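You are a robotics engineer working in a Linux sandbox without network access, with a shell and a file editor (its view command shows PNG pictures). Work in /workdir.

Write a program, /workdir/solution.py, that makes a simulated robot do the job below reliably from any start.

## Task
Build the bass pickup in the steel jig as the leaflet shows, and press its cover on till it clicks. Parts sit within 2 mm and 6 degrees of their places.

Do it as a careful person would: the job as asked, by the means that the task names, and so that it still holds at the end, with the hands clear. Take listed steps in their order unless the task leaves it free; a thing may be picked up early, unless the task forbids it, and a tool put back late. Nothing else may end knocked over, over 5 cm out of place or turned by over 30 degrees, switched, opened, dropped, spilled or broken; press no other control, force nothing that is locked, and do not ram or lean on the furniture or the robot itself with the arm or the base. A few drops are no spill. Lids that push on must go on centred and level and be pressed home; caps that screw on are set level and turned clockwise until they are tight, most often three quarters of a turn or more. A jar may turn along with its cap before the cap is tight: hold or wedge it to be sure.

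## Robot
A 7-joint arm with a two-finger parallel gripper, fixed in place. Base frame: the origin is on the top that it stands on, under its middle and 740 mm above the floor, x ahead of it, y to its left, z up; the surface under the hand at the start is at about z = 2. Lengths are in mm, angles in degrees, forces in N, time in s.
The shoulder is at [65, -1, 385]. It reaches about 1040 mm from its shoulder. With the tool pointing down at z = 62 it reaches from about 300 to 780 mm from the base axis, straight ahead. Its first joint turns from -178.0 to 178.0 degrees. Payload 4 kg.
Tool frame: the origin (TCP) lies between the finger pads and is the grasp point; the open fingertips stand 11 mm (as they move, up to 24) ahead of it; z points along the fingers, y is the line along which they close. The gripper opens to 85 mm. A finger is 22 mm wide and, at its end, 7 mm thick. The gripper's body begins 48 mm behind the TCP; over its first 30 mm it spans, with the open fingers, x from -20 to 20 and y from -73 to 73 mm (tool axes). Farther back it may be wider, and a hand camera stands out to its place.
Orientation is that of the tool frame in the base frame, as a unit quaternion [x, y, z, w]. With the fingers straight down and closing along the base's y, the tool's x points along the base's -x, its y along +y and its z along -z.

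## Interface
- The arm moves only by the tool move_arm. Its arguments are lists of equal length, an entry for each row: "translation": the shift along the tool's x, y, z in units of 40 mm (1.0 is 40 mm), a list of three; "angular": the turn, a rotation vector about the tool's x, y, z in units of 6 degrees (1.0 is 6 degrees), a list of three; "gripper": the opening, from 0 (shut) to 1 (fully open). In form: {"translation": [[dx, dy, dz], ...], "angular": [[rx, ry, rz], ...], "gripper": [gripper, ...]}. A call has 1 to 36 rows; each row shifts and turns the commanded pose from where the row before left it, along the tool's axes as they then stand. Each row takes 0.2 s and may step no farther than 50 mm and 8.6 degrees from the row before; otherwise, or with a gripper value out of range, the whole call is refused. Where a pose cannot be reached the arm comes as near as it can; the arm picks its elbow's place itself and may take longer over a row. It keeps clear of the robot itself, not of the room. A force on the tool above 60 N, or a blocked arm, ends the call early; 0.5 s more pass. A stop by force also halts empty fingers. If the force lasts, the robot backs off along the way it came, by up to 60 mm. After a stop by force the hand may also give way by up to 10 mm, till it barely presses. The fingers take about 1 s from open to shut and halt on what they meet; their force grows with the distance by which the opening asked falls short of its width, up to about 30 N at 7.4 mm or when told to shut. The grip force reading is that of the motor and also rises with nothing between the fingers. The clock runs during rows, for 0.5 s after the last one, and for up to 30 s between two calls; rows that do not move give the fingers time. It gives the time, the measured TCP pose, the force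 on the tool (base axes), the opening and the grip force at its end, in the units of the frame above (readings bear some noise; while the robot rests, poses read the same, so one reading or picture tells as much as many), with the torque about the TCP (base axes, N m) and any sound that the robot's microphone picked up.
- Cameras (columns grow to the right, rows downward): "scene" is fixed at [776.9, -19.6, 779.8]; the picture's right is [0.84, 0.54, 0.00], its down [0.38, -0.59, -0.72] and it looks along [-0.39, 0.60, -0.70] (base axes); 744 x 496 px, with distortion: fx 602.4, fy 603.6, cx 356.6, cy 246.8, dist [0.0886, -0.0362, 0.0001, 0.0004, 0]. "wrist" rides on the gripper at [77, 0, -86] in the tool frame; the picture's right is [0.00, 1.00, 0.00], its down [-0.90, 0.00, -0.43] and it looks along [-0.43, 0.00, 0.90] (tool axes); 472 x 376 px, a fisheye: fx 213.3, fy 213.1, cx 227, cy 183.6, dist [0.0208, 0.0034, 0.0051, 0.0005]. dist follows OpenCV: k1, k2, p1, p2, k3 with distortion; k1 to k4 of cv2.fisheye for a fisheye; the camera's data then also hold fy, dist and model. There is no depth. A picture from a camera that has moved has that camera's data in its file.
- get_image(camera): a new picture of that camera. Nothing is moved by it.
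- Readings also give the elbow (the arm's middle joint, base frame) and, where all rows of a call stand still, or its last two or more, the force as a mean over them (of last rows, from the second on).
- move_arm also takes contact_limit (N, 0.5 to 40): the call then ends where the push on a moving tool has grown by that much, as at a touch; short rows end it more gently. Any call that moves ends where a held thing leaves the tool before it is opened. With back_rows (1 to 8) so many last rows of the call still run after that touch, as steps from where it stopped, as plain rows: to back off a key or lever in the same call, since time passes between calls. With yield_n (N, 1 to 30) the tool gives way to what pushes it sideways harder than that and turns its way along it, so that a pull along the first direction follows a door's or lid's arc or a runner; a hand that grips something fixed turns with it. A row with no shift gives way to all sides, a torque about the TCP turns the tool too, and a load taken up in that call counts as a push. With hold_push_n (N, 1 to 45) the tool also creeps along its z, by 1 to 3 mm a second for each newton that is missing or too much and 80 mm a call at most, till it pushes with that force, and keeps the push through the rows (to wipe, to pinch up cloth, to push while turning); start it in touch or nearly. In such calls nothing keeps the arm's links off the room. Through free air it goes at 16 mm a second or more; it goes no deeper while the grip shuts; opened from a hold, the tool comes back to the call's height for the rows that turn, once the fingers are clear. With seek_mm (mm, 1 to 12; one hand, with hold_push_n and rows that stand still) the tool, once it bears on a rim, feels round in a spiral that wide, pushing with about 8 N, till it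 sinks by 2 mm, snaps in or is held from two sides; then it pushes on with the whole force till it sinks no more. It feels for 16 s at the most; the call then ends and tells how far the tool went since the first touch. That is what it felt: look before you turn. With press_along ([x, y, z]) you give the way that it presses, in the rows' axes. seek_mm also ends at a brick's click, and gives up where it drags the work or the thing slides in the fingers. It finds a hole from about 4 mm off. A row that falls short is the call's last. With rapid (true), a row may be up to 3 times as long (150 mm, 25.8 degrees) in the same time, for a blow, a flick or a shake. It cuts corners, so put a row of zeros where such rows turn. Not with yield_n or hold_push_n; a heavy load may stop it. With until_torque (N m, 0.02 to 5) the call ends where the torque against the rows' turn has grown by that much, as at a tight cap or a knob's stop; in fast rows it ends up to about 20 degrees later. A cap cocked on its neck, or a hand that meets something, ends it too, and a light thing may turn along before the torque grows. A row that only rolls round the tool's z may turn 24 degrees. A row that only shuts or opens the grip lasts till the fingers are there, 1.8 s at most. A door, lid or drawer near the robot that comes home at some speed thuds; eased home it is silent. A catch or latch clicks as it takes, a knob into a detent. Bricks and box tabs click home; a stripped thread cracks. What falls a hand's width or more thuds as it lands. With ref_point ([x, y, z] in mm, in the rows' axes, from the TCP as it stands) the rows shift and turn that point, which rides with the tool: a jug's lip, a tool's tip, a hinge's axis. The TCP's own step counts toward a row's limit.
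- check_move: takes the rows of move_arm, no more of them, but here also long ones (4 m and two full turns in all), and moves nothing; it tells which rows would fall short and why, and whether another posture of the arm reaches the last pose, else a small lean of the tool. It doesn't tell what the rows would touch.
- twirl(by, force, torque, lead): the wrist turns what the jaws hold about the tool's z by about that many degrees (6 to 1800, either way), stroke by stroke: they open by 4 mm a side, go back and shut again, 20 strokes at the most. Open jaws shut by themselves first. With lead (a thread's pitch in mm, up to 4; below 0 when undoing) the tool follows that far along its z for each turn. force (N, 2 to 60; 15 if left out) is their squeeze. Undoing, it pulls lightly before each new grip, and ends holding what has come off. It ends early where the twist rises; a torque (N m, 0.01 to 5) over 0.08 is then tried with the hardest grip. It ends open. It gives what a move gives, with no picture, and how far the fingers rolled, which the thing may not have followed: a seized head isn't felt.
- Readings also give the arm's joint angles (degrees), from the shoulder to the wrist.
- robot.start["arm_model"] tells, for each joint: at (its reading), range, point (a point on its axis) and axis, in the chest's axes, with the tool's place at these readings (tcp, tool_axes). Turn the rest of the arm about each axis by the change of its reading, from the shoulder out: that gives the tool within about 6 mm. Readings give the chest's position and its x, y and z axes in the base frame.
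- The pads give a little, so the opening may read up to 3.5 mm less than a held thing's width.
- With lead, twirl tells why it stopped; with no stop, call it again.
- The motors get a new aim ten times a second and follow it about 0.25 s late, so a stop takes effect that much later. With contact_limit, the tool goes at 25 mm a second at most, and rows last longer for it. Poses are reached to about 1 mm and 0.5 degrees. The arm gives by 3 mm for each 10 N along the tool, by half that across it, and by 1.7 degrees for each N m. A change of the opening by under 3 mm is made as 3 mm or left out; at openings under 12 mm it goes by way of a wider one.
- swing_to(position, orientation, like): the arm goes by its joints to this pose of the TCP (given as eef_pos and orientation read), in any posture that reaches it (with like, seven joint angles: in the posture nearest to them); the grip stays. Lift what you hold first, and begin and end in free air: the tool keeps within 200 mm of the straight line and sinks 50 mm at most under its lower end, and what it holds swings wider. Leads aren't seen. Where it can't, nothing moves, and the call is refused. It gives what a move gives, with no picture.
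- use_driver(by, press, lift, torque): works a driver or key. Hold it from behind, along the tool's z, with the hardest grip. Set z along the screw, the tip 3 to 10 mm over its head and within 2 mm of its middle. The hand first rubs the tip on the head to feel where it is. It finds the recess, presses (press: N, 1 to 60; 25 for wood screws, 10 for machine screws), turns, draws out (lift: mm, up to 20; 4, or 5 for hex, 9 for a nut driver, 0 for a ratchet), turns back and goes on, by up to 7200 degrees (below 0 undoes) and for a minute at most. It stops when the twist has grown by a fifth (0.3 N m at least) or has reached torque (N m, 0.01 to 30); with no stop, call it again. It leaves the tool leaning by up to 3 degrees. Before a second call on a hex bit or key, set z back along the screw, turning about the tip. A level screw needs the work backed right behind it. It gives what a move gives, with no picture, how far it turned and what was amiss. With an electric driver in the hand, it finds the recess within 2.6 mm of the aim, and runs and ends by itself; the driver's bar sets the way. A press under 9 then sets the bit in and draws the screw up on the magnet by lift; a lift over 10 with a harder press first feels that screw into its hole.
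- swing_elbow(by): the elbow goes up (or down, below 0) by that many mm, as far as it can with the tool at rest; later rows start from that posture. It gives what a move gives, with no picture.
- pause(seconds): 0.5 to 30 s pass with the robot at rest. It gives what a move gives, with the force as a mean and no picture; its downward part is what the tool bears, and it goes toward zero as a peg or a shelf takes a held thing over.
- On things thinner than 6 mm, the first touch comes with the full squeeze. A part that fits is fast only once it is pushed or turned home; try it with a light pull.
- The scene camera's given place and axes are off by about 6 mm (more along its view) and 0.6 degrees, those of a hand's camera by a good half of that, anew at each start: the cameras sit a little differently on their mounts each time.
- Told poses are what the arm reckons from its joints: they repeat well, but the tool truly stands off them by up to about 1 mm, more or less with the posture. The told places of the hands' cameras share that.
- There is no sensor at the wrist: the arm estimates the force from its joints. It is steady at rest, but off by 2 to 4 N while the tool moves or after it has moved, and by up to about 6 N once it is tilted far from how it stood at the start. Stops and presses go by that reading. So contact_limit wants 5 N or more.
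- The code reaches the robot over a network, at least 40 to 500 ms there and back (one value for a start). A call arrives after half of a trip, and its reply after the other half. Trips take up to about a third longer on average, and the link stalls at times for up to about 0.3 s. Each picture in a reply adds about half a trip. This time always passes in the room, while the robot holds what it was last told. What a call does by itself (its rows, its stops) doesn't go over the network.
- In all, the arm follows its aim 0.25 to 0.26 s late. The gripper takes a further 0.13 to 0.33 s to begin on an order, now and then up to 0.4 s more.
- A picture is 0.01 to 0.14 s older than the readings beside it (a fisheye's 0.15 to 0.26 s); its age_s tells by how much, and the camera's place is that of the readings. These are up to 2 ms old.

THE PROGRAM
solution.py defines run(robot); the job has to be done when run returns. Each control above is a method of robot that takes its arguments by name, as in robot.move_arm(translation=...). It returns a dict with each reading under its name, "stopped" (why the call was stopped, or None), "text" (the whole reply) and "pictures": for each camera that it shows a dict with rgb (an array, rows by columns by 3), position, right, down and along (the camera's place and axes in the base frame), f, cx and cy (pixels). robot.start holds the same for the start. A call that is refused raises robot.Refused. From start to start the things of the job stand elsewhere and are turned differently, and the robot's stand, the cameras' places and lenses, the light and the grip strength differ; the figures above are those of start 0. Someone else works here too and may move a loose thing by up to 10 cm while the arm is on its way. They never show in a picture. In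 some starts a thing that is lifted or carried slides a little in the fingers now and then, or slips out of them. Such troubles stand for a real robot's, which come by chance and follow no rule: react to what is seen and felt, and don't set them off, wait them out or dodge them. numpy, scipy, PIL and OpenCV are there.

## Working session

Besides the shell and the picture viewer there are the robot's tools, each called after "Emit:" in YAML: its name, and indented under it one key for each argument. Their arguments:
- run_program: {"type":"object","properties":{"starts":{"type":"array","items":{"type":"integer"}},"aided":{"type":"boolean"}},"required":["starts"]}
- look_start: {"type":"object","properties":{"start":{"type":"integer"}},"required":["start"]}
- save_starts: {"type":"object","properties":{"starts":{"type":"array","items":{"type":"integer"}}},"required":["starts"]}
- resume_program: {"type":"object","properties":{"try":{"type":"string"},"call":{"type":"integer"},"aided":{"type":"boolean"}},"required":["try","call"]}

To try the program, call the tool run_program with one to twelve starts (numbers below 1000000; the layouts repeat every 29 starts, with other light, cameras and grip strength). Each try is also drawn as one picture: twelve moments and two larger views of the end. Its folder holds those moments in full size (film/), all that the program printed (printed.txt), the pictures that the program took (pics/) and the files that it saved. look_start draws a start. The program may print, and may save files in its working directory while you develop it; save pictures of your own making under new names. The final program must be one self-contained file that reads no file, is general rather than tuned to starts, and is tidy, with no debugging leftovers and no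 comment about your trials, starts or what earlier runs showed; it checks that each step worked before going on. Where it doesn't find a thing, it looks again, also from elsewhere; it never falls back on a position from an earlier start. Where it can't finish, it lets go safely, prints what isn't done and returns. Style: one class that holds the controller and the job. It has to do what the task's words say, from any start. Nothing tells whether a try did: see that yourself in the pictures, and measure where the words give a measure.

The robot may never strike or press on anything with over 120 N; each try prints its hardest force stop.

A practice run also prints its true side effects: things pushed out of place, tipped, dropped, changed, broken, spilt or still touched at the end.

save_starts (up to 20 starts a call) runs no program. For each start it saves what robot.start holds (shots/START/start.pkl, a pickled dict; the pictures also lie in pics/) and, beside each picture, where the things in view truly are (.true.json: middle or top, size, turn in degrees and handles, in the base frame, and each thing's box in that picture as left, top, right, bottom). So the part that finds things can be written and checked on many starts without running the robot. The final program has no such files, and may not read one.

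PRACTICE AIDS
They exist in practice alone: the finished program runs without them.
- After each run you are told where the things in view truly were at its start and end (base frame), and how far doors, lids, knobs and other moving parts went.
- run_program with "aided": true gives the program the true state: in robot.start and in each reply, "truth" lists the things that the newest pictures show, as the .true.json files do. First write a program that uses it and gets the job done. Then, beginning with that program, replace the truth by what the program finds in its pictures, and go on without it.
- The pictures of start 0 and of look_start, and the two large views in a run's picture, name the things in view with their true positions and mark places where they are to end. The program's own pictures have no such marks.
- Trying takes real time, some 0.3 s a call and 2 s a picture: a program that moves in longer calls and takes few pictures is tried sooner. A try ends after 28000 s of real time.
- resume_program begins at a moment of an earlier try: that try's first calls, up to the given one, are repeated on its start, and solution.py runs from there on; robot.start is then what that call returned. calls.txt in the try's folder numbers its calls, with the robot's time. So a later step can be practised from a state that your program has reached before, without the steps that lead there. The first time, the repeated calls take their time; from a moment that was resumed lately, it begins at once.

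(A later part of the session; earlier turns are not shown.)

```bash
cd /workdir; cat src/j_job.py
```

```text
# ---------------------------------------------------------------- the job

def step(seats, base, entry, slide):
    """A leaflet step: the seats in the jig's frame, the part they lie on, how high over its seat
    a part first meets the others, and how far it may slide home by itself."""
    return SimpleNamespace(seats=np.array(seats), base=base, entry=entry, slide=slide)


STEPS = {
    "magnet": step([shift(z=9)], "jig", 6, 2.5),
    "plate": step([shift(z=13.25)], "jig", 8, 1.5),
    "coil": step([shift(0, y, 21) for y in (-ROW_Y, ROW_Y)], "plate", 13, 7),
    "pole": step([shift(x, y, 22) for x, y in BORES], "coil", 15.5, 11),
    "cover": step([shift(z=22.5)], "plate", 17, 1.5),
}
TOUCH = 7.0
LOOSE_HEIGHT = 22.0
LET_GO = 5.5
PRESS_OPENING = 74.0
FELT_HOME, FELT_EMPTY = 1.8, -3.8
TOO_HEAVY = 7.0
MOST_ROUNDS, MOST_SETBACKS = 60, 12


class PickupBuilder:
    """Moves the arm, keeps a picture of the work, and builds the pickup part by part.

    Whatever goes otherwise than planned raises InterruptedError, upon which the work is surveyed anew.
    """

    def __init__(self, robot):
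        self.robot, self.reading, self.opening = robot, robot.start, FULL_OPENING
        model = robot.start["arm_model"]
        joints = np.array([*model["point"], model["tcp"]])
        self.shoulder = np.r_[joints[0, :2], joints[1, 2]] + robot.start["chest position"]
        self.links = np.linalg.norm(np.diff(joints[[1, 3, 5, 7]], axis=0), axis=1)
        self.aim = self.tool
        self.mount = self.board = self.area = self.suspects = self.jig = self.held = None
        self.loose, self.built, self.missed, self.ghosts, self.touches = [], alone("jig"), [], [], []
        self.sounds, self.zigzag = "", -1

    # ------------------------------------------------------------ the arm

    @property
    def tool(self):
        return frame(Rotation.from_quat(self.reading["orientation"]).as_matrix(), self.reading["eef_pos"])

    def wrist(self, tools):
        return tools[..., :3, 3] - self.links[2] * tools[..., :3, 2] - self.shoulder

    def strain(self, tools):
        """How awkward tool poses are for the arm with its elbow up; infinite where it can't take them."""
        wrist, (upper, fore, _) = self.wrist(tools), self.links
        stretch = np.linalg.norm(wrist, axis=-1)
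        elbow = np.arccos(np.clip((stretch ** 2 - upper ** 2 - fore ** 2) / (2 * upper * fore), -1, 1))
        pitch = np.arccos(wrist[:, 2] / stretch) - np.arctan2(fore * np.sin(elbow), upper + fore * np.cos(elbow)) + elbow
        hand = inverse(turn("z", heading(wrist)) @ turn("y", np.degrees(pitch))) @ tools
        swivel, bend = np.abs(heading(hand[:, :, 2])), np.degrees(np.arccos(np.clip(hand[:, 2, 2], -1, 1)))
        roll = np.abs(heading(hand[:, 2] * [1, -1, 1, 1]))
        facing = np.abs(wrap(heading(tools[:, :, 0]) - heading(tools[:, :, 3])))
        cost = (0.03 * roll + 0.3 * np.maximum(roll - 90, 0) + 0.5 * np.maximum(stretch - 700, 0)
                + np.maximum(28 - bend, 0) + 0.3 * np.maximum(swivel - 80, 0))
        fine = (stretch > 270) & (stretch < 719) & (bend > 12) & (bend < 110) & (swivel < 130) & (roll < 150) & (facing < 150)
        return np.where(fine, cost, np.inf)

    def within_reach(self, tools):
        """The poses, drawn in toward the arm as far as they are out of its reach."""
        wrist = self.wrist(tools)
        excess = np.linalg.norm(wrist, axis=-1, keepdims=True) - 721
        return moved(tools, -unit(wrist * [1, 1, 0]) * np.maximum(excess, 0))

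    def move(self, poses, opening=None, **options):
        """Runs a row to each pose, with one opening or one for each. False if a touch ended it.

        The arm lands a little off the pose it was told, each time otherwise, so the rows start from
        that commanded pose, which the readings correct only by a share.
        """
        openings = np.broadcast_to(np.minimum(self.opening if opening is None else opening, FULL_OPENING), len(poses))
        self.opening = openings[-1]
        for first in range(0, len(poses), 36):
            stops = np.array([self.aim, *poses[first:first + 36]])
            rows = np.array([untwist(inverse(a) @ b) for a, b in zip(stops, stops[1:])])
            self.reading = self.robot.move_arm(
                translation=(rows[:, :3] / 40).tolist(), angular=(rows[:, 3:] / 6).tolist(),
                gripper=(openings[first:first + 36] / FULL_OPENING).tolist(), **options)
            self.sounds += self.reading.get("heard", "")
            miss, stopped = untwist(inverse(stops[-1]) @ self.tool), self.reading["stopped"]
            dbg('  move', len(rows), stops[-1][:3, 3], miss, np.int32(self.reading['joint angles']), self.reading['clock'], self.reading['grip_width'], self.reading['wrist_force'], self.reading.get('heard',''), (stopped or '')[:60], [l for l in self.reading['text'].split('\n') if l.split(':')[0] not in self.reading and not l.startswith('joints allow')] or '')
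            if "out of reach" in self.reading["text"]:
                stopped = "a pose was out of reach"
            if not stopped:
                free = np.linalg.norm(self.reading["wrist_force"]) < 7
                self.aim = stops[-1] @ twist(0.3 * free * miss)
            elif "as was asked" in stopped:
                way = unit(stops[-1, :3, 3] - stops[(len(stops) - 1) // 2, :3, 3])
                self.aim = moved(stops[-1], way * (way @ (self.tool - stops[-1])[:3, 3]))
                return False
            else:
                self.aim = self.tool
                if self.held or "left the tool" not in stopped:
                    raise InterruptedError(stopped)
                return self.glide(poses[-1], 8)
        return True

    def glide(self, target, step=15.0, **options):
        return self.move(line(self.aim, target, step, angle=min(2 * step, 6)), **options)

    def creep(self, near, target, force=TOUCH, **options):
        """Goes to the nearer pose, then slowly on to the target. False if a touch of that force ended it."""
        return self.move([*line(self.aim, near, 5, angle=4), *line(near, target, 1.3)], contact_limit=force, **options)

    def rise(self, height):
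        self.glide(self.within_reach(moved(self.aim, height * UP)), height / 4)

    def grip(self, opening):
        self.move([self.aim], opening)
        return self.reading["grip_width"]

    def lift_elbow(self):
        """Turning the hand makes the elbow sink sideways; this raises it again."""
        if abs(self.reading["joint angles"][2]) > 35:
            self.reading = self.robot.swing_elbow(by=250)
            self.aim = self.tool
            dbg('  elbow', np.int32(self.reading['joint angles']), self.reading['clock'], self.reading['stopped'])

    def probe(self):
        """The points of the hand and its load that must stay clear of things."""
        points = hand_points(self.reading["grip_width"])
        if self.held:
            points = np.vstack([points, carry(self.held.hold, ROUGH_SKINS[self.held.look])])
        return points

    def travel(self, target, opening=None):
        """Up, across and down to a pose, no higher than the hand and its load need to be."""
        start, roll = self.aim, self.reading["joint angles"][6]
        across = line(start, target, 32, roll=roll)
        rise = 0.0
        if self.suspects is not None:
            points = np.vstack([self.probe(), hand_points(opening or self.opening)])
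            heights = np.maximum(cv2.dilate(self.heights()[1], np.ones((7, 7))), self.board[2, 3] + LOOSE_HEIGHT)
            rise = np.clip(10 - clearance(self.area, heights, line(start, target, 6, 3, roll), points).min(), 0, 130)
        path = across
        if rise > 2:
            up, over = line(start, moved(start, rise * UP), 25), moved(across, rise * UP)
            path = np.concatenate([up, up[-1:], over, over[-1:], line(over[-1], target, 25)])
        if opening is not None and len(path) < (wait := int(abs(opening - self.reading["grip_width"]) / 15) + 2):
            path = np.concatenate([path, [target] * (wait - len(path))])
        self.move(self.within_reach(path), opening)
        self.lift_elbow()

    # ------------------------------------------------------------ seeing

    def look(self):
        """A wrist picture, taken once the arm has come to rest."""
        self.reading = self.robot.pause(seconds=0.5)
        view = make_view(self.robot.get_image(camera="wrist")["pictures"]["wrist"], self.reading)
        view.mount = MOUNT if self.mount is None else self.mount
        if self.held:
            view.held = [(view.tool @ self.held.hold, SHAPES[self.held.look].blocks)]
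        return view

    def viewpoint(self, camera, bearing):
        """The tool pose that puts the camera at a place, leaning no more than the arm's reach asks."""
        tools = hand_down(bearing) @ turn("y", np.arange(0, 41, 5))
        tools[:, :3, 3] = camera - tools[:, :3, :3] @ MOUNT[:3, 3]
        return self.within_reach(tools[np.argmin(np.maximum(np.linalg.norm(self.wrist(tools), axis=1), 715))])

    def bodies(self, without=None):
        """All that stands on the table as (look, pose)."""
        stack = [] if self.jig is None else [(kind, self.jig @ seat) for kind, seat in self.built]
        return stack + [(part.look, part.pose) for part in self.loose if part is not without]

    def heights(self, without=None):
        """Two height maps: of what is known to be there, and of that with what is suspected."""
        ground = cv2.dilate(ground_height(self.board, self.area.points), np.ones((2, 2)))
        firm = np.maximum(ground, body_heights(self.area, self.bodies(without)))
        return firm, np.maximum(firm, self.suspects)

    def seek_board(self):
        """Finds the board in the first pictures, or else in new ones with the arm swung aside."""
        self.board = find_board(self.robot.start["pictures"].values())
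        for swing in (35, -70, -35, 70):
            if self.board is None:
                self.glide(turn("z", swing) @ self.aim, 30)
                self.board = find_board([self.robot.get_image(camera=name)["pictures"][name] for name in ("scene", "wrist")])
        if self.board is None:
            raise InterruptedError("the board was not found")

    def survey(self):
        """Flies over the board, each time on the other zigzag, and finds the jig and the loose parts."""
        views, self.zigzag = [], -self.zigzag
        for along, across, opening in zip(range(-190, 211, 80), (-65, 65) * 3, (85, 60, 30, 55, 30, 60)):
            place = carry(self.board, [along, self.zigzag * across, 254])
            self.travel(self.viewpoint(place, heading(self.board[:, 0])), None if self.held else opening)
            views.append(self.look())
        if self.mount is None:
            self.mount = calibrate(views)
        for view in views:
            view.mount, view.colours = self.mount, colours(view)
        self.board = measure_board(views, self.board)
        self.area = chart(self.board, 380, 320, 2)
        if self.jig is not None and not self.measure_jig(views):
            self.jig = None
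        wanted = {kind: len(self.empty_seats(kind)) - bool(self.held and self.held.kind == kind) for kind in STEPS}
        found = find_parts(views, self.board, self.area, {"jig": self.jig is None, **wanted}, self.jig, self.ghosts)
        found.sort(key=lambda part: (part.merit < DOUBTFUL, part.look != part.kind))
        jigs, self.loose = ([part for part in found if (part.kind == "jig") == wish] for wish in (True, False))
        self.jig = jigs[0].pose if jigs else self.jig
        self.suspects = suspected_heights(views, self.board, self.area, self.bodies())
        self.loose = [part for part in self.loose
                      if part.merit > PLAIN or self.suspects[cells(self.area, part.pose[:3, 3])] < 60]
        dbg('survey', ' '.join('%s %d,%d,%d t%d %.2f;' % (p.look, *p.pose[:3, 3], tilt(p.pose), p.merit) for p in found))
        if self.jig is None:
            raise InterruptedError("the jig was not found")
        if jigs:
            self.inspect_jig()

    def circle_jig(self, sides):
        """Close views of the jig from these sides, which count from the way to it from the arm's base."""
        views = []
        for bearing in heading(self.jig[:, 3]) + np.array(sides):
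            offset = carry(turn("z", bearing), [45, 0, 150 if len(self.built) == 1 and not self.held else 180])
            self.travel(self.viewpoint(self.jig[:3, 3] + offset, bearing), None if self.held else FULL_OPENING)
            views.append(self.look())
        return views

    def inspect_jig(self):
        """Measures a newly found jig closely; what is built in it tells which way round it lies."""
        views = self.circle_jig((-50, 50))
        self.jig, score = max((fit(self.built, self.jig @ turn("z", way), views, (2, 2, 2, 3, 3, 2)) for way in (0, 180)),
                              key=lambda found: found[1])
        dbg(' inspected', round(score, 2), self.jig[:3, 3], tilt(self.jig))
        if score < LOOKS["jig"].sure:
            self.jig = None
            raise InterruptedError("the jig is not where it was")

    def search_jig(self, kind):
        """Seeks the parts of a kind that have fallen into a seat, onto the jig or against it."""
        views = self.circle_jig((-65, 0, 65))
        self.measure_jig(views)
        found = self.fallen_parts(kind, views)
        for part in found:
            self.loose = [other for other in self.loose if other.merit > PLAIN or other.kind != kind
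                          or np.linalg.norm((other.pose - part.pose)[:3, 3]) > SHAPES[part.look].half.max()]
        return found

    def fallen_parts(self, kind, views):
        for view in views:
            view.colours = colours(view)
        area = chart(shift(*self.jig[:2, 3]) @ turn("z", heading(self.jig[:, 0])), 130, 100, 1.5)
        stack = [(look, self.jig @ seat) for look, seat in self.built]
        floor = cv2.morphologyEx(body_heights(area, stack), cv2.MORPH_OPEN, np.ones((7, 7)))
        floor, taken = np.maximum(floor, ground_height(self.board, area.points)), np.zeros(floor.shape, bool)
        for look, pose in [body for body in stack if body[0] == kind] + [(part.look, part.pose) for part in self.loose if part.merit > PLAIN]:
            taken |= footprint(area, look, pose, 2)
        if kind == "pole":
            bare_steel = footprint(area, "jig", self.jig, 1) & ~footprint(area, "cover", self.jig, -4)
            found = candidates(kind, 8, views, area, floor, taken | bare_steel)
        else:
            found = candidates(kind, 4, views, area, floor, taken, self.jig @ STEPS[kind].seats)
        for seat in self.empty_seats(kind):
            pose, score = fit(alone(kind), self.jig @ seat, views, (1, 1, 1, 1, 1, 1), (3, 2, 1.5))
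            share = pole_colour(kind, pose, views, "steel") ** 2 if kind == "pole" else 1
            found.append(SimpleNamespace(kind=kind, look=kind, pose=pose, score=score, merit=0.8 * share * score))
        dbg(' on jig', ' '.join('%s %s t%d s%.2f m%.2f;' % (p.look, (inverse(self.jig) @ p.pose)[:3, 3].round(), tilt(p.pose), p.score, p.merit) for p in sorted(found, key=lambda p: -p.merit)[:5]))
        found = [part for part in found if part.score > LOOKS[part.look].sure
                 and np.all(np.abs(carry(inverse(self.jig), part.pose[:3, 3])[:2]) < (120, 90))]
        return choose(found, len(self.empty_seats(kind)), 0.2, area, taken, self.ghosts)

    def measure_jig(self, views):
        """Corrects the jig's place by the views. False if they don't show it there."""
        pose, score = fit(self.built, self.jig, views, (1, 1, 0.3, 0.1, 0.1, 1), (3, 2, 1.5, 1.5), views[0].held)
        dbg(' jig', round(score, 2), untwist(inverse(self.jig) @ pose))
        if score > 0.4:
            self.jig = pose
        return score > 0.4

    def measure_hold(self, view, good):
        """Measures how the held part sits in the fingers, which hide too much of a pole piece."""
        held = self.held
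        if held.kind != "pole":
            members, middle = [(held.look, frame(held.hold[:3, :3]))], view.tool @ frame(place=held.hold[:3, 3])
            spread = (2, 0.6, 1.5, 3, 4, 2)
            pose, score = locate(members, fit(members, middle, [view], spread, FAR), [view], spread, (4, 1, 4, 6, 10, 3), good)
            dbg(' hold', round(score, 2), untwist(inverse(middle) @ pose))
            if score > 0.4:
                held.hold = inverse(view.tool) @ pose @ members[0][1]
                view.held = [(view.tool @ held.hold, SHAPES[held.look].blocks)]

    def sight(self, part):
        """Measures a loose part anew from close by."""
        view, sign = self.look(), LOOKS[part.look]
        others = [(pose, SHAPES[look].blocks) for look, pose in self.bodies(part)]
        spread, scatter = (np.minimum(sign.spread, most) for most in ((2, 2, 1, 3, 3, 3), (6, 6, 2, 12, 12, 12)))
        first = fit(alone(part.look), part.pose, [view], spread, FAR, others)
        pose, score = locate(alone(part.look), first, [view], spread, scatter, sign.sure + (0.07 if sign.height else 0.2), others)
        dbg(' sighted', part.look, round(score, 2), untwist(inverse(part.pose) @ pose))
        if part.kind == "pole":
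            view.colours = colours(view)
            score *= pole_colour(part.look, pose, [view], "grey") > 0.55
            score -= 0.02 * np.linalg.norm((pose - part.pose)[:3, 3])
        if score < sign.sure:
            self.ghosts.append(part.pose[:3, 3])
            raise InterruptedError(f"the {part.kind} is not where it was")
        part.pose = pose

    def empty_seats(self, kind):
        """The seats of a kind that are still free, in the jig's frame, each as the part under it truly lies."""
        plan, filled = STEPS[kind], [pose[:3, 3] for other, pose in self.built if other == kind]
        seats = [seat for seat in plan.seats if all(np.linalg.norm(seat[:3, 3] - place) > 5 for place in filled)]
        bases = [pose for other, pose in self.built if other == plan.base != "jig"]
        for index, seat in enumerate(seats if bases else []):
            under = [min(poses, key=lambda pose: abs(pose[1, 3] - seat[1, 3])) for poses in (bases, STEPS[plan.base].seats)]
            seats[index] = under[0] @ inverse(under[1]) @ seat
        return seats

    # ------------------------------------------------------------ planning

    def placing_costs(self, tools, width, maps, most_drop):
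        """For tool poses that hold a part at its goal: how much higher the hand must let go, and the cost."""
        firm, wary = maps
        points = hand_points(width + LET_GO)
        drops = np.maximum(0.8 - clearance(self.area, firm, tools, points), 0)
        intrusion = -clearance(self.area, wary, tools, points) - drops
        costs = self.strain(tools) + 1.5 * drops + np.where(intrusion > 0, 25 + 0.5 * intrusion, 0)
        return drops, np.where(drops <= most_drop, costs, np.inf)

    def plan_seating(self, kind, hold, width, maps):
        """The best way to put a held part in an empty seat: the cost, the seat, and the part's turn in it."""
        turns = turn("z", np.arange(0, 360, 15 if kind == "pole" else 180))
        seats = np.array(self.empty_seats(kind)[:1 if kind == "pole" else 2])
        tools = (self.jig @ seats[:, None] @ turns @ inverse(hold)).reshape(-1, 4, 4)
        costs = self.placing_costs(tools, width, maps, STEPS[kind].slide)[1]
        costs += 0.2 * np.degrees(np.arccos(np.clip(-tools[:, 2, 2], -1, 1)))
        seat, way = divmod(costs.argmin(), len(turns))
        return costs.min(), seats[seat], turns[way]

    def plan_grasp(self, part, near=None):
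        """The grasp that suits both where the part lies and where it goes next, unlike those that missed; or None."""
        (firm, wary), (best_bite, least_bite, margin), choices = self.heights(part), GRIPS[part.look], []
        for base, half, extra, swing in grip_frames(part):
            lying = (face_up(part.pose) if part.look in STEPS else part.pose) @ turn("z", swing)
            if swing and clearance(self.area, firm, lying, ROUGH_SKINS[part.look]) < -5:
                continue
            tools, costs = grasp_choices(part.look, base, half)
            costs = costs + extra + self.strain(tools) + sum(30 * np.exp(-apart(tools, tool) / 15) for tool in self.missed)
            if near is not None:
                costs += 0.15 * apart(tools, near)
            keep = np.argsort(costs)[:min(np.isfinite(costs).sum(), 1500)]
            tools, costs, width = tools[keep], costs[keep], 2 * (SHAPES[part.look].half if swing else half)[1]
            for slack, narrow in ((13, 0), (6, 8)) if len(keep) else ():
                opening = min(2 * half[1] + slack, FULL_OPENING)
                points, up = hand_points(width, opening), approach(tools)
                room = [clearance(self.area, heights, tools, points) for heights in (firm, wary)]
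                for rise in (np.maximum(margin - free, 0) / up[:, 2] for free in room):
                    raised = moved(tools, up * rise[:, None])
                    holds = inverse(raised) @ lying
                    (depth, grip), intrusion = bite(raised, base, half), min(margin, 0) - 0.01 - room[1] - rise
                    total = costs + narrow + 2 * np.maximum(best_bite - depth, 0) + 4 * np.maximum(5 - grip, 0) ** 2
                    total += np.where(intrusion > 0, 25 + 0.5 * intrusion, 0)
                    if part.look == "lying pole" and width < 15:
                        total += np.minimum(self.righting_costs(holds), 110 - 3 * held_length(holds))
                    total[depth < least_bite] = np.inf
                    choices += [SimpleNamespace(tool=raised[i], hold=holds[i], opening=opening, width=width, cost=total[i])
                                for i in np.argsort(total)[:40] if np.isfinite(total[i])]
        choices = sorted(choices, key=lambda grasp: grasp.cost)[:100]
        for grasp in choices if part.look in STEPS else ():
            grasp.cost += min(self.plan_seating(part.kind, grasp.hold, grasp.width, (firm, wary))[0], 45)
        return min(choices, key=lambda grasp: grasp.cost, default=None)

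    @staticmethod
    def righting_costs(holds, leeway=0):
        """How badly each grasp of a lying pole suits standing it up by leaning the hand the other way."""
        down = holds[:, :3, 0] * np.sign(holds[:, 2:3, 0])
        foot = np.sum(holds[:, :3, 3] * down, axis=1) + 10
        drop = np.maximum((down @ hand_points(9.5, 15).T).max(axis=1) + 0.8 - foot, 0)
        length = held_length(holds)
        return np.where((drop < 5 + leeway) & (length >= 4 - leeway), 2 * drop + 3 * np.maximum(8 - length, 0), np.inf)

    def plan_parking(self):
        """A tool pose that sets the held part on a free spot within easy reach, the drop, and how the part
        then looks. None if there is no such spot.

        A lying pole that this grasp can't stand up is laid across the arm's reach, where the hand can lean.
        """
        held, hold, look = self.held, self.held.hold, self.held.kind
        if held.look == "lying pole" and (held.width > 15 or np.isinf(self.righting_costs(hold[None], 2)[0])):
            look = held.look
        stances, half, height = turn("x", np.array([0])), SHAPES[look].half, SHAPES[look].half[2]
        if held.look == "lying coil":
            stances, height = turn("x", np.array([48, -48])), 12.5
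        elif held.look != look:
            stances = turn("y", np.array([90 * np.sign(hold[2, 0])]))
        maps = self.heights()
        spots = carry(self.board, grid(range(-210, 211, 15), range(-165, 166, 15), [0]))
        spots[:, 2] = ground_height(self.board, spots) + height
        radius = np.linalg.norm((spots - self.shoulder)[:, :2], axis=1)
        yaws = turn("z", heading(self.board[:, 0]) + np.arange(0, 360, 30))
        places = (frame(place=spots[(radius > 330) & (radius < 690)])[:, None] @ yaws).reshape(-1, 4, 4)
        patch = grid(*(np.linspace(-h - 22, h + 22, int(h / 2) + 12) for h in half[:2]), [-height])
        bumps = maps[1][cells(self.area, carry(places, patch))] - places[:, 2:3, 3] + height
        beyond = np.max(np.abs(patch[:, :2]) - half[:2], axis=1)
        level = np.abs(bumps[:, beyond < 7]).max(axis=1) < 1
        crowding = np.repeat(np.max((np.abs(bumps[level]) > 1) * (26 - beyond), axis=1), len(stances))
        tools = (places[level, None] @ stances).reshape(-1, 4, 4) @ inverse(hold)
        usable = (tools[:, 2, 2] < -0.45) & np.isfinite(self.strain(tools))
        if not usable.any():
            return None
        tools = tools[usable]
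        drops, costs = self.placing_costs(tools, held.width, maps, 5)
        costs += 0.7 * crowding[usable] + 0.04 * np.linalg.norm(tools[:, :3, 3] - self.tool[:3, 3], axis=1)
        costs += 0.04 * np.abs(wrap(heading(tools[:, :, 0]) - heading(self.tool[:, 0])))
        if look == "lying pole":
            costs += 40 * np.abs(np.cos(np.radians(heading((tools @ hold)[:, :, 0]) - heading(tools[:, :, 3]))))
        best = costs.argmin()
        return (tools[best], drops[best], look) if np.isfinite(costs[best]) else None
```

```bash
cd /workdir; cat src/k_job.py; cat build.py
```

```text
    # ------------------------------------------------------------ handling

    def pick(self, part, grasp):
        """Takes a loose part and lifts it."""
        for _ in range(3):
            self.travel(moved(grasp.tool, 45 * approach(grasp.tool)), grasp.opening)
            self.sight(part)
            planned, grasp = grasp.tool, self.plan_grasp(part, grasp.tool)
            if grasp is None:
                raise InterruptedError(f"there is no room to grasp the {part.kind}")
            if apart(grasp.tool, planned) < 18:
                break
        else:
            raise InterruptedError(f"the {part.kind} could not be made out")
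        dbg(' grasp', untwist(inverse(part.pose @ turn('x', 180)) @ grasp.tool), grasp.opening, round(grasp.cost))
        up = approach(grasp.tool)
        self.glide(moved(grasp.tool, (GRIPS[part.look][0] + 8) * up), 10, opening=grasp.opening)
        unloaded = self.reading["wrist_force"][2]
        self.glide(grasp.tool, 2.5, contact_limit=TOUCH)
        if (self.tool - grasp.tool)[:3, 3] @ up < 2 and -4.5 < self.grip(0) - grasp.width < 2.5:
            off, low = untwist(inverse(grasp.tool) @ self.tool), self.aim
            hold = shift(-off[0], 0, -off[2]) @ grasp.hold
            self.held = SimpleNamespace(kind=part.kind, look=part.look, hold=hold, width=grasp.width, origin=low)
            self.rise(25)
            if not self.holding():
                self.missed.append(grasp.tool)
                raise InterruptedError(f"the {part.kind} slipped")
            if unloaded - self.reading["wrist_force"][2] < TOO_HEAVY:
                self.loose = [other for other in self.loose if other is not part]
                return
            self.glide(low, 3)
        self.missed.append(grasp.tool)
        self.ghosts.append(part.pose[:3, 3])
        self.release(grasp.opening)
        raise InterruptedError(f"the fingers missed the {part.kind}")

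    def holding(self):
        return self.reading["grip_width"] > self.held.width - 5

    def release(self, opening, height=40):
        self.grip(opening)
        self.held = None
        self.glide(self.within_reach(moved(self.aim, height * approach(self.aim))), 8)

    def park(self):
        """Sets the held part down where and how it can be taken better, or else back where it was."""
        held = self.held
        tool, drop, look = self.plan_parking() or (held.origin, 0, None)
        dbg(' park', tool[:3, 3], lean_and_bearing(tool), drop)
        self.travel(moved(tool, (drop + 20) * UP))
        self.glide(moved(tool, (drop or -1) * UP), 1.5, contact_limit=TOUCH)
        pose = turn("z", heading((self.tool @ held.hold)[:, 0]))
        self.release(held.width + LET_GO)
        if look is None:
            self.missed.append(tool)
            raise InterruptedError(f"there is no room to set the {held.kind} down elsewhere")
        pose[:3, 3] = (tool @ held.hold)[:3, 3]
        pose[2, 3] = ground_height(self.board, pose[:3, 3]) + SHAPES[look].half[2]
        self.loose.insert(0, SimpleNamespace(kind=held.kind, look=look, pose=pose, merit=1))

    def lower(self, seat, way):
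        """Lowers the held part into a seat, trying around it where it catches. False if the fingers are in the way."""
        held, plan = self.held, STEPS[self.held.kind]

        def goal(height, aside=(0, 0)):
            return self.jig @ seat @ shift(*aside, height) @ way @ inverse(held.hold)

        self.travel(goal(plan.entry + 9))
        for aside in ((0, 0), (0, 0), (1, 0), (-1, 0), (0, 1), (0, -1)):
            for _ in range(3):
                view = self.look()
                self.measure_hold(view, 0.65)
                if not self.measure_jig([view]):
                    raise InterruptedError("the jig is not where it was")
                if apart(self.aim, goal(plan.entry + 9)) < 4:
                    break
                self.glide(goal(plan.entry + 9), 5)
            drop = self.placing_costs(goal(0)[None], held.width, self.heights(), np.inf)[0][0]
            if drop > plan.slide + 2:
                return False
            self.creep(goal(plan.entry + 3, aside), goal(drop - 1.6, aside))
            if held.kind != "pole":
                self.measure_hold(self.look(), 0.45)
            if not self.holding():
                raise InterruptedError(f"the {held.kind} slipped")
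            lying = inverse(self.jig @ seat) @ self.tool @ held.hold
            gap = carry(lying, grid((-1, 1), [0], [0]) * SHAPES[held.kind].half)[:, 2].max()
            dbg(' seat', held.kind, 'drop', round(drop, 1), 'gap', round(gap, 1), untwist(lying @ inverse(way)))
            if gap < max(drop, 2) + 2 and np.abs(lying[:2, 3]).max() < 2.2:
                return True
            self.glide(goal(plan.entry + 9), 5)
            if lying[2, 3] > plan.entry + 2.5:
                break
        self.park()
        raise InterruptedError(f"the {held.kind} would not go in")

    def pressing(self, kind, seat):
        """The opening and the easiest tool pose with which the fingertips stand squarely on a seated part."""
        opening, bearings = (PRESS_OPENING, (90, -90)) if kind == "cover" else (0, range(0, 360, 15))
        top = self.jig @ seat @ shift(z=SHAPES[kind].half[2])
        tools = top @ turn("z", np.array(bearings)) @ turn("x", 180) @ shift(z=-fingertip(opening))
        return tools[np.argmin(np.minimum(self.strain(tools), 500) + 0.1 * apart(tools, self.aim))], opening

    def withdraw_to(self, tool, opening):
        """Draws the open fingers off what they have set down, and brings them over to a pose at a new opening."""
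        clear = self.within_reach(moved(self.aim, 26 * approach(self.aim)))
        away, over = line(self.aim, clear, 8), line(clear, tool, 12, roll=self.reading["joint angles"][6])
        wait = [tool] * max(int(abs(opening - self.opening) / 15) + 1 - len(over), 0)
        self.move([*away, *over, *wait], [self.opening] * len(away) + [opening] * (len(over) + len(wait)))

    def feel_home(self, tool):
        """Pushes lightly with the shut fingers on a part's top, and tells how much higher it is than it should be."""
        self.creep(tool @ shift(z=-3.5), tool @ shift(z=6))
        height = -(inverse(tool) @ self.tool)[2, 3]
        error = height - np.median([-0.5, *self.touches])
        dbg(' felt', round(height, 1), round(error, 1))
        if abs(error) < FELT_HOME:
            self.touches.append(height)
        return error

    def press_cover(self, tool):
        """Presses on both ends of the cover till it clicks. False if it doesn't."""
        for force in (28, 34, 40):
            self.creep(tool @ shift(z=-4), tool @ shift(z=26), force)
            self.glide(tool @ shift(z=-6), 5)
            if "snap" in self.sounds:
                return True
        return False

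    def push_home(self, part):
        """Pushes a part home if it is seen in an empty seat. If it is then felt to be home it is built, else loose.

        A jig that juts out over the board's edge dips under the push, so a part may feel somewhat too low.
        """
        seat = min(self.empty_seats(part.kind), key=lambda seat: np.linalg.norm((self.jig @ seat - part.pose)[:3, 3]))
        ways = face_up(inverse(self.jig) @ part.pose) @ turn("z", np.arange(0, 360, 2 if part.kind == "pole" else 180))
        lying = ways[apart(ways, seat).argmin()]
        if part.look == part.kind and np.all(np.abs(untwist(inverse(seat) @ lying)) < (2.5, 2.5, 4, 5, 5, 4)):
            tool, opening = self.pressing(part.kind, seat)
            if apart(self.aim, tool @ shift(z=-18)) > 8:
                self.travel(tool @ shift(z=-18), opening)
            error = (0 if self.press_cover(tool) else 2) if part.kind == "cover" else self.feel_home(tool)
            if error < FELT_EMPTY and part.kind == "pole":
                return self.ghosts.append(part.pose[:3, 3])
            if error < FELT_HOME:
                return self.built.append((part.kind, lying))
            part.pose = self.jig @ lying @ shift(z=error)
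        print(f"A {part.kind} lies amiss and has to be taken up again.")
        self.loose.insert(0 if part.merit > DOUBTFUL else len(self.loose), part)

    def install(self, seat):
        """Lets go of the lowered part, makes sure where it lies and pushes it home."""
        kind, found, self.sounds = self.held.kind, [], ""
        self.grip(self.held.width + LET_GO)
        self.held = None
        tool, opening = self.pressing(kind, seat)
        self.withdraw_to(tool @ shift(z=-18), opening)
        if kind != "pole":
            view = self.look()
            self.measure_jig([view])
            pose, score = fit(alone(kind), self.jig @ seat, [view], (1, 1, 0.3, 0.2, 0.2, 1), FAR)
            dbg(' seated', round(score, 2), untwist(inverse(self.jig @ seat) @ pose))
            if score > LOOKS[kind].sure:
                found = [SimpleNamespace(kind=kind, look=kind, pose=pose, merit=score)]
        elif abs(self.feel_home(tool)) < FELT_HOME:
            return self.built.append((kind, seat))
        found = found or self.search_jig(kind)
        if not found:
            raise InterruptedError(f"the {kind} is not in its seat")
        for part in reversed(found):
            self.push_home(part)

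    def add_part(self, kind):
        """Brings one part of a kind a stage nearer to its seat."""
        if not self.held:
            parts = [part for part in self.loose if part.kind == kind]
            choice = next(((part, grasp) for part in parts if (grasp := self.plan_grasp(part))), None)
            if choice is None:
                raise InterruptedError(f"there is no room to grasp the {kind}" if parts else f"no {kind} was found")
            self.pick(*choice)
        if self.held.look == kind:
            cost, seat, way = self.plan_seating(kind, self.held.hold, self.held.width, self.heights())
            if np.isfinite(cost) and self.lower(seat, way):
                return self.install(seat)
        self.park()

    def due(self):
        """The kinds of part that are still to be fitted, in the leaflet's order."""
        return [kind for kind in STEPS if self.empty_seats(kind)]

    def take_stock(self):
        """Finds out from the start, or after a setback, what is in the hand and what lies where."""
        if self.board is None:
            self.seek_board()
        else:
            self.rise(30)
        if self.held and not self.holding():
            self.held = None
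        self.survey()
        kind = self.due()[0]
        plain = sum(part.kind == kind and part.merit > PLAIN for part in self.loose)
        if plain < len(self.empty_seats(kind)) and not self.held:
            for part in reversed(self.search_jig(kind)):
                self.push_home(part)

    def leave(self):
        """Sets down what is still held and takes the hand clear."""
        if self.held and self.holding():
            with contextlib.suppress(InterruptedError, self.robot.Refused):
                self.park()
        self.held = None
        with contextlib.suppress(InterruptedError, self.robot.Refused):
            self.rise(80)

    def build(self):
        setbacks, informed = 0, False
        for _ in range(MOST_ROUNDS):
            if not self.due() or setbacks > MOST_SETBACKS:
                break
            try:
                if informed:
                    dbg('STEP', self.due()[0], len(self.empty_seats(self.due()[0])), self.reading['clock'], self)
                    self.add_part(self.due()[0])
                else:
                    self.take_stock()
                    informed = True
            except (InterruptedError, self.robot.Refused) as trouble:
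                print(f"Setback: {trouble}.")
                dbg('SETBACK', trouble)
                setbacks, informed = setbacks + 1, False
        self.leave()
        missing = ", ".join(f"{len(self.empty_seats(kind))} x {kind}" for kind in self.due())
        print(f"Not fitted: {missing}." if missing else "The pickup is built and its cover has clicked.")


def run(robot):
    PickupBuilder(robot).build()
import glob,sys,re
mode=sys.argv[1] if len(sys.argv)>1 else 'dev'
src=''.join(('\n' if open(f).read().startswith(' ') else '\n\n')+open(f).read() for f in sorted(glob.glob('/workdir/src/*.py'))).lstrip()
if mode=='final':
    src=''.join(l for l in src.splitlines(True) if not re.match(r'\s*dbg\(',l))
else:
    for extra in sys.argv[2:]: src+='\n\n'+open(extra).read()
    src+='\n\n'+open('/workdir/dev/hook.py').read()
compile(src,'solution.py','exec')
open('/workdir/solution.py','w').write(src); print(mode,len(src.splitlines()),'lines')
```

```bash
cd /workdir; cat dev/lib.py dev/vcalls.py dev/hook.py dev/log.sh dev/sum.sh; ls dev; ls runs | tail -15
```

```text
import sys,glob,pickle,os
ROOT='/workdir/'; DBG=[]
def load(upto='z'):
    src='\n\n'.join(open(f).read() for f in sorted(glob.glob(ROOT+'src/*.py')) if os.path.basename(f)[0]<=upto)
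    open(ROOT+'tmp/_all.py','w').write(src)
    g={'dbg':lambda *a: DBG.append(a)}; exec(compile(src,ROOT+'tmp/_all.py','exec'),g); return g
globals().update({k:v for k,v in load().items() if not k.startswith('__')})
NAMES={'pickup jig':'jig','bar magnet':'magnet','base plate':'plate','wound coil':'coil','pole piece':'pole','bass pickup cover':'cover','blue job board':'board'}
def true_pose(t):
    k=NAMES[t['name']]; dz={'jig':-7,'plate':-4.5,'board':-4}.get(k,0)
    return shift(*t['centre'])@turn('z',t['yaw'])@shift(0,0,dz)
def crop(view,pts_cam,box,z=6,col=(0,0,255)):
    x0,y0,x1,y1=box
    im=cv2.resize(np.ascontiguousarray(view.lens['rgb'][y0:y1,x0:x1,::-1]),None,fx=z,fy=z,interpolation=cv2.INTER_CUBIC)
    for p in project(view.lens,pts_cam): cv2.circle(im,(int((p[0]-x0+.5)*z),int((p[1]-y0+.5)*z)),1,col,-1)
    return im
def tile(ims,n):
    h=max(i.shape[0] for i in ims); w=max(i.shape[1] for i in ims)
    ims=[np.pad(i,((0,h-i.shape[0]),(0,w-i.shape[1]),(0,0))) for i in ims]
    while len(ims)%n: ims.append(ims[0]*0)
    return np.vstack([np.hstack(ims[i:i+n]) for i in range(0,len(ims),n)])
import json
def layout(s):
    things=[]
    for f in sorted(glob.glob(ROOT+f'shots/{s%29}/**/*.true.json',recursive=True)):
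        for t in json.load(open(f))['things']:
            t={k:v for k,v in t.items() if k in('name','centre','size','yaw','tilt')}
            if t not in things: things.append(t)
    return things
def true_board(things):
    m=[t for t in things if t['name']=='bar magnet'][0]
    return shift(*m['centre'][:2],6)@turn('z',m['yaw'])@shift(165,-70)
def tap(path):
    out=[]
    with open(path,'rb') as f:
        while True:
            try: n,kw,r=pickle.load(f)
            except EOFError: return out
            if isinstance(r,dict) and r.get('pictures'):
                for p in r['pictures'].values(): p['rgb']=cv2.imdecode(p['rgb'],1)
            out.append((n,kw,r))
def tap_views(path):
    vs=[]
    for i,(n,kw,r) in enumerate(tap(path)):
        if not isinstance(r,dict): continue
        if 'eef_pos' in r: last=r
        if n=='get_image' and 'wrist' in r['pictures']: vs.append(make_view(r['pictures']['wrist'],last)); vs[-1].call=i; vs[-1].truth=r.get('truth')
    return vs
def surveys(only=None):
    for d in sorted(glob.glob(ROOT+'runs/*_start*')):
        run_,s=d.split('/')[-1].split('_start'); s=int(s)
        if only and s not in only: continue
        if run_=='008': vs=[make_view(l[1],l[2]) for l in pickle.load(open(d+'/shots.pkl','rb'))[0][:6]]
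        elif run_>='009' and os.path.exists(d+'/tap.pkl'): vs=tap_views(d+'/tap.pkl')[:6]
        else: continue
        if len(vs)<6: continue
        c=d+'/mount.npy'
        if not os.path.exists(c): np.save(c,calibrate(vs))
        m=np.load(c)
        for v in vs: v.mount=m
        yield s,vs
class Fake:
    def __init__(s,start): s.start=start
def offline(s,vs):
    c=ROOT+f'tmp/job{s}.pkl'
    st=pickle.load(open(ROOT+f'shots/{s%29}/start.pkl','rb')); j=PickupBuilder(Fake(st))
    if os.path.exists(c): j.__dict__.update(pickle.load(open(c,'rb'))); return j
    it=iter(vs); j.look=lambda: next(it); j.travel=lambda *a: True; j.inspect_jig=lambda: None; j.mount=vs[0].mount
    j.board=find_board(st['pictures'].values()); j.survey(); del j.look,j.travel,j.inspect_jig
    pickle.dump({k:v for k,v in j.__dict__.items() if k in('board','area','suspects','jig','loose','mount')},open(c,'wb'))
    return j
_V={}
def run_dir(name): return glob.glob(ROOT+f'runs/{name}*')[0]
def run_views(name):
    if name not in _V: _V[name]={v.call:v for v in tap_views(run_dir(name)+'/tap.pkl')}
    return _V[name]
def state(name,call):
    """the builder as it stood at the newest STEP at or before the call (or the first)"""
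    d=run_dir(name); cs=sorted(int(f.split('_')[-1][:-4]) for f in glob.glob(d+'/state_*.pkl')); c=max([k for k in cs if k<=call] or cs[:1])
    s=int(d.split('start')[-1]); j=PickupBuilder(Fake(pickle.load(open(ROOT+f'shots/{s%29}/start.pkl','rb'))))
    j.__dict__.update(pickle.load(open(d+f'/state_{c}.pkl','rb'))); j.area=chart(j.board,380,320,2); j.suspects=j.suspects.astype(np.float32)
    for v in run_views(name).values(): v.mount=j.mount
    return j
def survey_views(name,call):
    V=run_views(name); vs=[V[c] for c in sorted(V) if c<=call][-6:]
    for v in vs: v.colours=colours(v)
    return vs
from lib import *
# usage: vcalls.py run call... [-b x0,y0,x1,y1] [-z zoom] [-n cols]
a=sys.argv[1:]; box=(116,90,356,330); z=2; n=3
for f in('-b','-z','-n'):
    if f in a:
        i=a.index(f); v=a[i+1]; del a[i:i+2]
        if f=='-b': box=tuple(map(int,v.split(',')))
        elif f=='-z': z=float(v)
        else: n=int(v)
d=glob.glob(ROOT+f'runs/{a[0]}*')[0]
V={v.call:v for v in tap_views(d+'/tap.pkl')}
if len(a)==1: print(list(V)); sys.exit()
ims=[]
for c in map(int,a[1:]):
    c=min(V,key=lambda k:abs(k-c)) if c>=0 else sorted(V)[c]
    im=cv2.resize(np.ascontiguousarray(V[c].lens['rgb'][box[1]:box[3],box[0]:box[2],::-1]),None,fx=z,fy=z,interpolation=cv2.INTER_CUBIC)
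    cv2.putText(im,str(c),(5,20),0,0.7,(0,255,255),2); ims.append(im)
cv2.imwrite(ROOT+'tmp/a.png',tile(ims,n))
import pickle as _pickle, traceback as _tb, time as _time, glob as _glob
_calls=[0]
class _Tap:
    def __init__(s,robot):
        s._r=robot; s.Refused=robot.Refused; s.start=robot.start; s._f=open('tap.pkl','wb'); s._put('start',{},robot.start)
    def _put(s,name,kw,reply):
        if isinstance(reply,dict):
            reply=dict(reply)
            if reply.get('pictures'): reply['pictures']={k:{**p,'rgb':cv2.imencode('.png',p['rgb'])[1]} for k,p in reply['pictures'].items()}
        _pickle.dump((name,kw,reply),s._f); s._f.flush()
    def __getattr__(s,name):
        def call(**kw):
            _calls[0]+=1
            if _calls[0]>800: raise KeyError('DEV CAP on calls')
            try: reply=getattr(s._r,name)(**kw)
            except s.Refused as e: s._put(name,kw,'REFUSED '+str(e)); raise
            s._put(name,kw,reply); return reply
        return call
_run=run
_log=None
def dbg(*a):
    if isinstance(a[-1],PickupBuilder):
        st={k:v for k,v in a[-1].__dict__.items() if k not in('robot','area')}
        st['reading']={k:v for k,v in st['reading'].items() if k!='pictures'}; st['suspects']=st['suspects'].astype(np.float16)
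        _pickle.dump(st,open('state_%d.pkl'%_calls[0],'wb')); a=a[:-1]
    print('%d'%_calls[0],*a,file=_log,flush=True)
def restored(robot,name,call):
    job=PickupBuilder(robot); job.__dict__.update(_pickle.load(open(_glob.glob(f'/workdir/runs/{name}*/state_{call}.pkl')[0],'rb')))
    job.area=chart(job.board,380,320,2); job.suspects=job.suspects.astype(np.float32); _calls[0]=call
    return job
def run(robot):
    global _log
    _log=open('dbg.txt','w'); np.set_printoptions(precision=2,suppress=True,linewidth=200)
    try: _run(_Tap(robot))
    except Exception: _tb.print_exc(limit=-3)
#!/bin/bash
# log.sh run from [lines]
grep -v "  move" /workdir/runs/$1*/dbg.txt | grep -vE " jig [0-9]| hold |elbow| STEP |seated" | awk -v a=${2:-0} '$1>=a' | sed -E 's/np.float64//g; s/array//g; s/ +/ /g; s/([0-9]\.[0-9]{2})[0-9]+/\1/g' | cut -c1-${W:-260} | head -${3:-70}
#!/bin/bash
# sum.sh run : setbacks with the lines before them
for d in /workdir/runs/$1_*; do echo "== $(basename $d)"; grep -v "  move" $d/dbg.txt | grep -B${2:-2} SETBACK | sed -E 's/np.float64//g; s/array//g; s/ +/ /g; s/([0-9]\.[0-9]{2})[0-9]+/\1/g' | cut -c1-${W:-170} | head -${3:-20}; done
__pycache__
col.py
collect.py
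ed.py
ex.py
fing.py
fing2.py
fing3.py
handeye.py
hook.py
lib.py
log.sh
replay.py
shape.py
sheet.py
sum.sh
t1.py
t10.py
t2.py
t3.py
t4.py
t5.py
t6.py
t7.py
t8.py
t9.py
tboard.py
tcand.py
tcol.py
tcov.py
tdrop.py
tfall.py
tfalse.py
tfind.py
tg.py
thold.py
tplan.py
tpole.py
v0.py
vcalls.py
vfind.py
vfit.py
vterr.py
vtruth.py
x_cover.py
x_drop.py
x_fine.py
x_reach.py
x_slip.py
x_stop.py
025_start143
025_start144
025_start148
026_start116
026_start117
026_start118
026_start123
026_start127
026_start129
026_start132
026_start133
026_start134
026_start137
026_start142
026_start143
```

```bash
cd /workdir; W=230 dev/log.sh 026_start133 205 50; ls runs/026_start133/pics | tail -100 | head -40
```

```text
206 seat pole drop 9.1 gap 7.1 [ 0.07 0.15 7.05 -0.21 -0.06 -0.11]
209 felt -0.4 0.1
212 sighted lying pole 0.54 [-0.37 1.09 0.19 0. 0.15 1.39]
212 grasp [ 12.09 0. -22.3 -0. -35. -0. ] 22.5 12
216 SETBACK stopped in row 5: the held thing left the tool; the commanded pose is now the measured one
235 survey cover 794,231,19 t0 0.77; lying pole 489,-88,6 t0 0.40; lying pole 526,-65,15 t0 0.15;
244 on jig pole [-37. 16. 37.] t7 s0.24 m0.18; pole [-21. 16. 42.] t2 s0.28 m0.12; lying pole [-126. -55. -1.] t0 s0.43 m0.12; lying pole [-102. -97. -9.] t0 s0.40 m0.10; pole [-94. -93. -4.] t3 s0.32 m0.08;
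247 sighted lying pole 0.66 [ 1.02 -0.36 -0.1 0. -0.02 -7.37]
247 grasp [ 12.09 0. -23.16 0. -35. -0. ] 22.5 12
251 park [590.27 -25.69 31.23] (([53.12, 14.24, -0. ]), (105.00)) 2.09
259 sighted pole 0.74 [ 0.89 -0.71 -0.01 -0.64 -1.42 -0. ]
259 grasp [ 0. 0. -26.1 -0. 0. -120. ] 22.5 8
267 seat pole drop 4.2 gap 3.8 [ 0.32 -0.6 3.76 -0.07 0.15 -0.27]
270 felt -0.1 0.4
274 sighted lying pole 0.46 [ 1.96 1.15 0.13 -0. 0.54 -6.67]
274 SETBACK the pole is not where it was
294 survey cover 794,230,19 t0 0.78; lying pole 610,-93,14 t0 0.22;
304 on jig pole [-37. 15. 37.] t5 s0.22 m0.17; pole [-23. 16. 38.] t0 s0.27 m0.14; lying pole [-102. -97. -9.] t0 s0.45 m0.12; lying pole [-127. -57. -1.] t0 s0.38 m0.10; pole [-92. -92. -4.] t7 s0.36 m0.10;
307 sighted lying pole 0.49 [-6.57 3.32 -0.54 -0.01 0.26 7.54]
307 SETBACK the pole is not where it was
326 survey cover 794,230,19 t0 0.73; lying pole 578,-120,14 t0 0.20;
335 on jig lying pole [ -98. -101. -8.] t0 s0.50 m0.21; pole [-36. 15. 38.] t5 s0.20 m0.15; pole [-21. 16. 41.] t2 s0.28 m0.12; lying pole [-125. -55. -1.] t0 s0.44 m0.10; lying pole [-102. -97. -9.] t0 s0.37 m0.08;
338 sighted lying pole 0.45 [ 0.74 -0.43 -0.07 -0. 0.03 0.6 ]
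338 SETBACK the pole is not where it was
357 survey cover 794,230,19 t0 0.77; lying pole 484,-5,15 t0 0.16;
366 on jig pole [-20. 16. 42.] t1 s0.28 m0.13; pole [-38. 16. 42.] t7 s0.19 m0.11; lying pole [-102. -97. -8.] t0 s0.38 m0.10; lying pole [-126. -56. -0.] t0 s0.40 m0.09; pole [-93. -93. -4.] t3 s0.30 m0.08;
369 sighted lying pole 0.49 [-0.14 0.65 0.11 -0. -0. 0.08]
369 SETBACK the pole is not where it was
388 survey cover 794,230,19 t0 0.74; pole 582,-120,18 t4 0.13;
397 on jig pole [-37. 15. 37.] t3 s0.18 m0.14; pole [-22. 16. 42.] t1 s0.25 m0.12; lying pole [ -96. -101. -8.] t0 s0.46 m0.11; lying pole [-126. -56. -1.] t0 s0.39 m0.11; lying pole [-125. -14. -0.] t0 s0.47 m0.10;
400 sighted pole 0.46 [-2.52 -3.68 -0.13 1.19 2.32 -0. ]
400 SETBACK the pole is not where it was
419 survey cover 794,230,19 t0 0.77; lying pole 637,-68,14 t0 0.16;
428 on jig lying pole [ -98. -101. -8.] t0 s0.44 m0.19; pole [-22. 16. 37.] t1 s0.26 m0.15; pole [-37. 15. 42.] t8 s0.21 m0.12; lying pole [-126. -53. -1.] t0 s0.39 m0.10; lying pole [-125. -14. -0.] t0 s0.45 m0.10;
431 sighted lying pole 0.46 [-2.83 0.65 0.33 0.01 0.39 -2.78]
431 grasp [ 10.99 0. -22.62 0. -30. 0. ] 22.5 11
436 SETBACK the fingers missed the pole
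455 survey cover 794,230,19 t0 0.77; lying pole 523,33,15 t0 0.14;
465 on jig lying pole [-100. -97. -8.] t0 s0.42 m0.13; pole [-37. 15. 43.] t7 s0.20 m0.12; pole [-22. 16. 42.] t1 s0.25 m0.11; lying pole [-126. -56. -1.] t0 s0.39 m0.09; pole [-92. -92. -4.] t9 s0.37 m0.09;
468 sighted lying pole 0.53 [-0.28 0.71 0.13 -0. -0.01 0.81]
468 SETBACK the pole is not where it was
487 survey cover 794,230,19 t0 0.81; lying pole 553,-40,14 t0 0.16;
496 on jig pole [-36. 16. 36.] t4 s0.22 m0.16; pole [-21. 16. 42.] t3 s0.28 m0.13; lying pole [ -98. -101. -8.] t0 s0.32 m0.12; lying pole [-101. -97. -8.] t0 s0.41 m0.12; lying pole [-126. -56. -0.] t0 s0.39 m0.12;
499 sighted lying pole 0.39 [-3.13 0.68 0.22 -0. -0.06 0.98]
499 SETBACK the pole is not where it was
518 survey cover 794,230,18 t0 0.76; lying pole 484,-5,14 t0 0.20;
527 on jig pole [-36. 15. 37.] t4 s0.23 m0.17; pole [-22. 16. 38.] t1 s0.28 m0.16; lying pole [-126. -55. -1.] t0 s0.38 m0.11; lying pole [-103. -97. -9.] t0 s0.44 m0.11; pole [-94. -93. -4.] t3 s0.32 m0.08;
530 sighted lying pole 0.5 [0.57 0.41 0.21 0. 0.01 1.12]
530 SETBACK the pole is not where it was
549 survey cover 794,230,18 t0 0.83; lying pole 554,-37,15 t0 0.13;
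488_wrist.json
488_wrist.png
491_wrist.json
491_wrist.png
494_wrist.json
494_wrist.png
497_wrist.json
497_wrist.png
500_wrist.json
500_wrist.png
503_wrist.json
503_wrist.png
507_wrist.json
507_wrist.png
510_wrist.json
510_wrist.png
514_wrist.json
514_wrist.png
517_wrist.json
517_wrist.png
521_wrist.json
521_wrist.png
524_wrist.json
524_wrist.png
528_wrist.json
528_wrist.png
531_wrist.json
531_wrist.png
534_wrist.json
534_wrist.png
537_wrist.json
537_wrist.png
540_wrist.json
540_wrist.png
543_wrist.json
543_wrist.png
546_wrist.json
546_wrist.png
549_wrist.json
549_wrist.png
```

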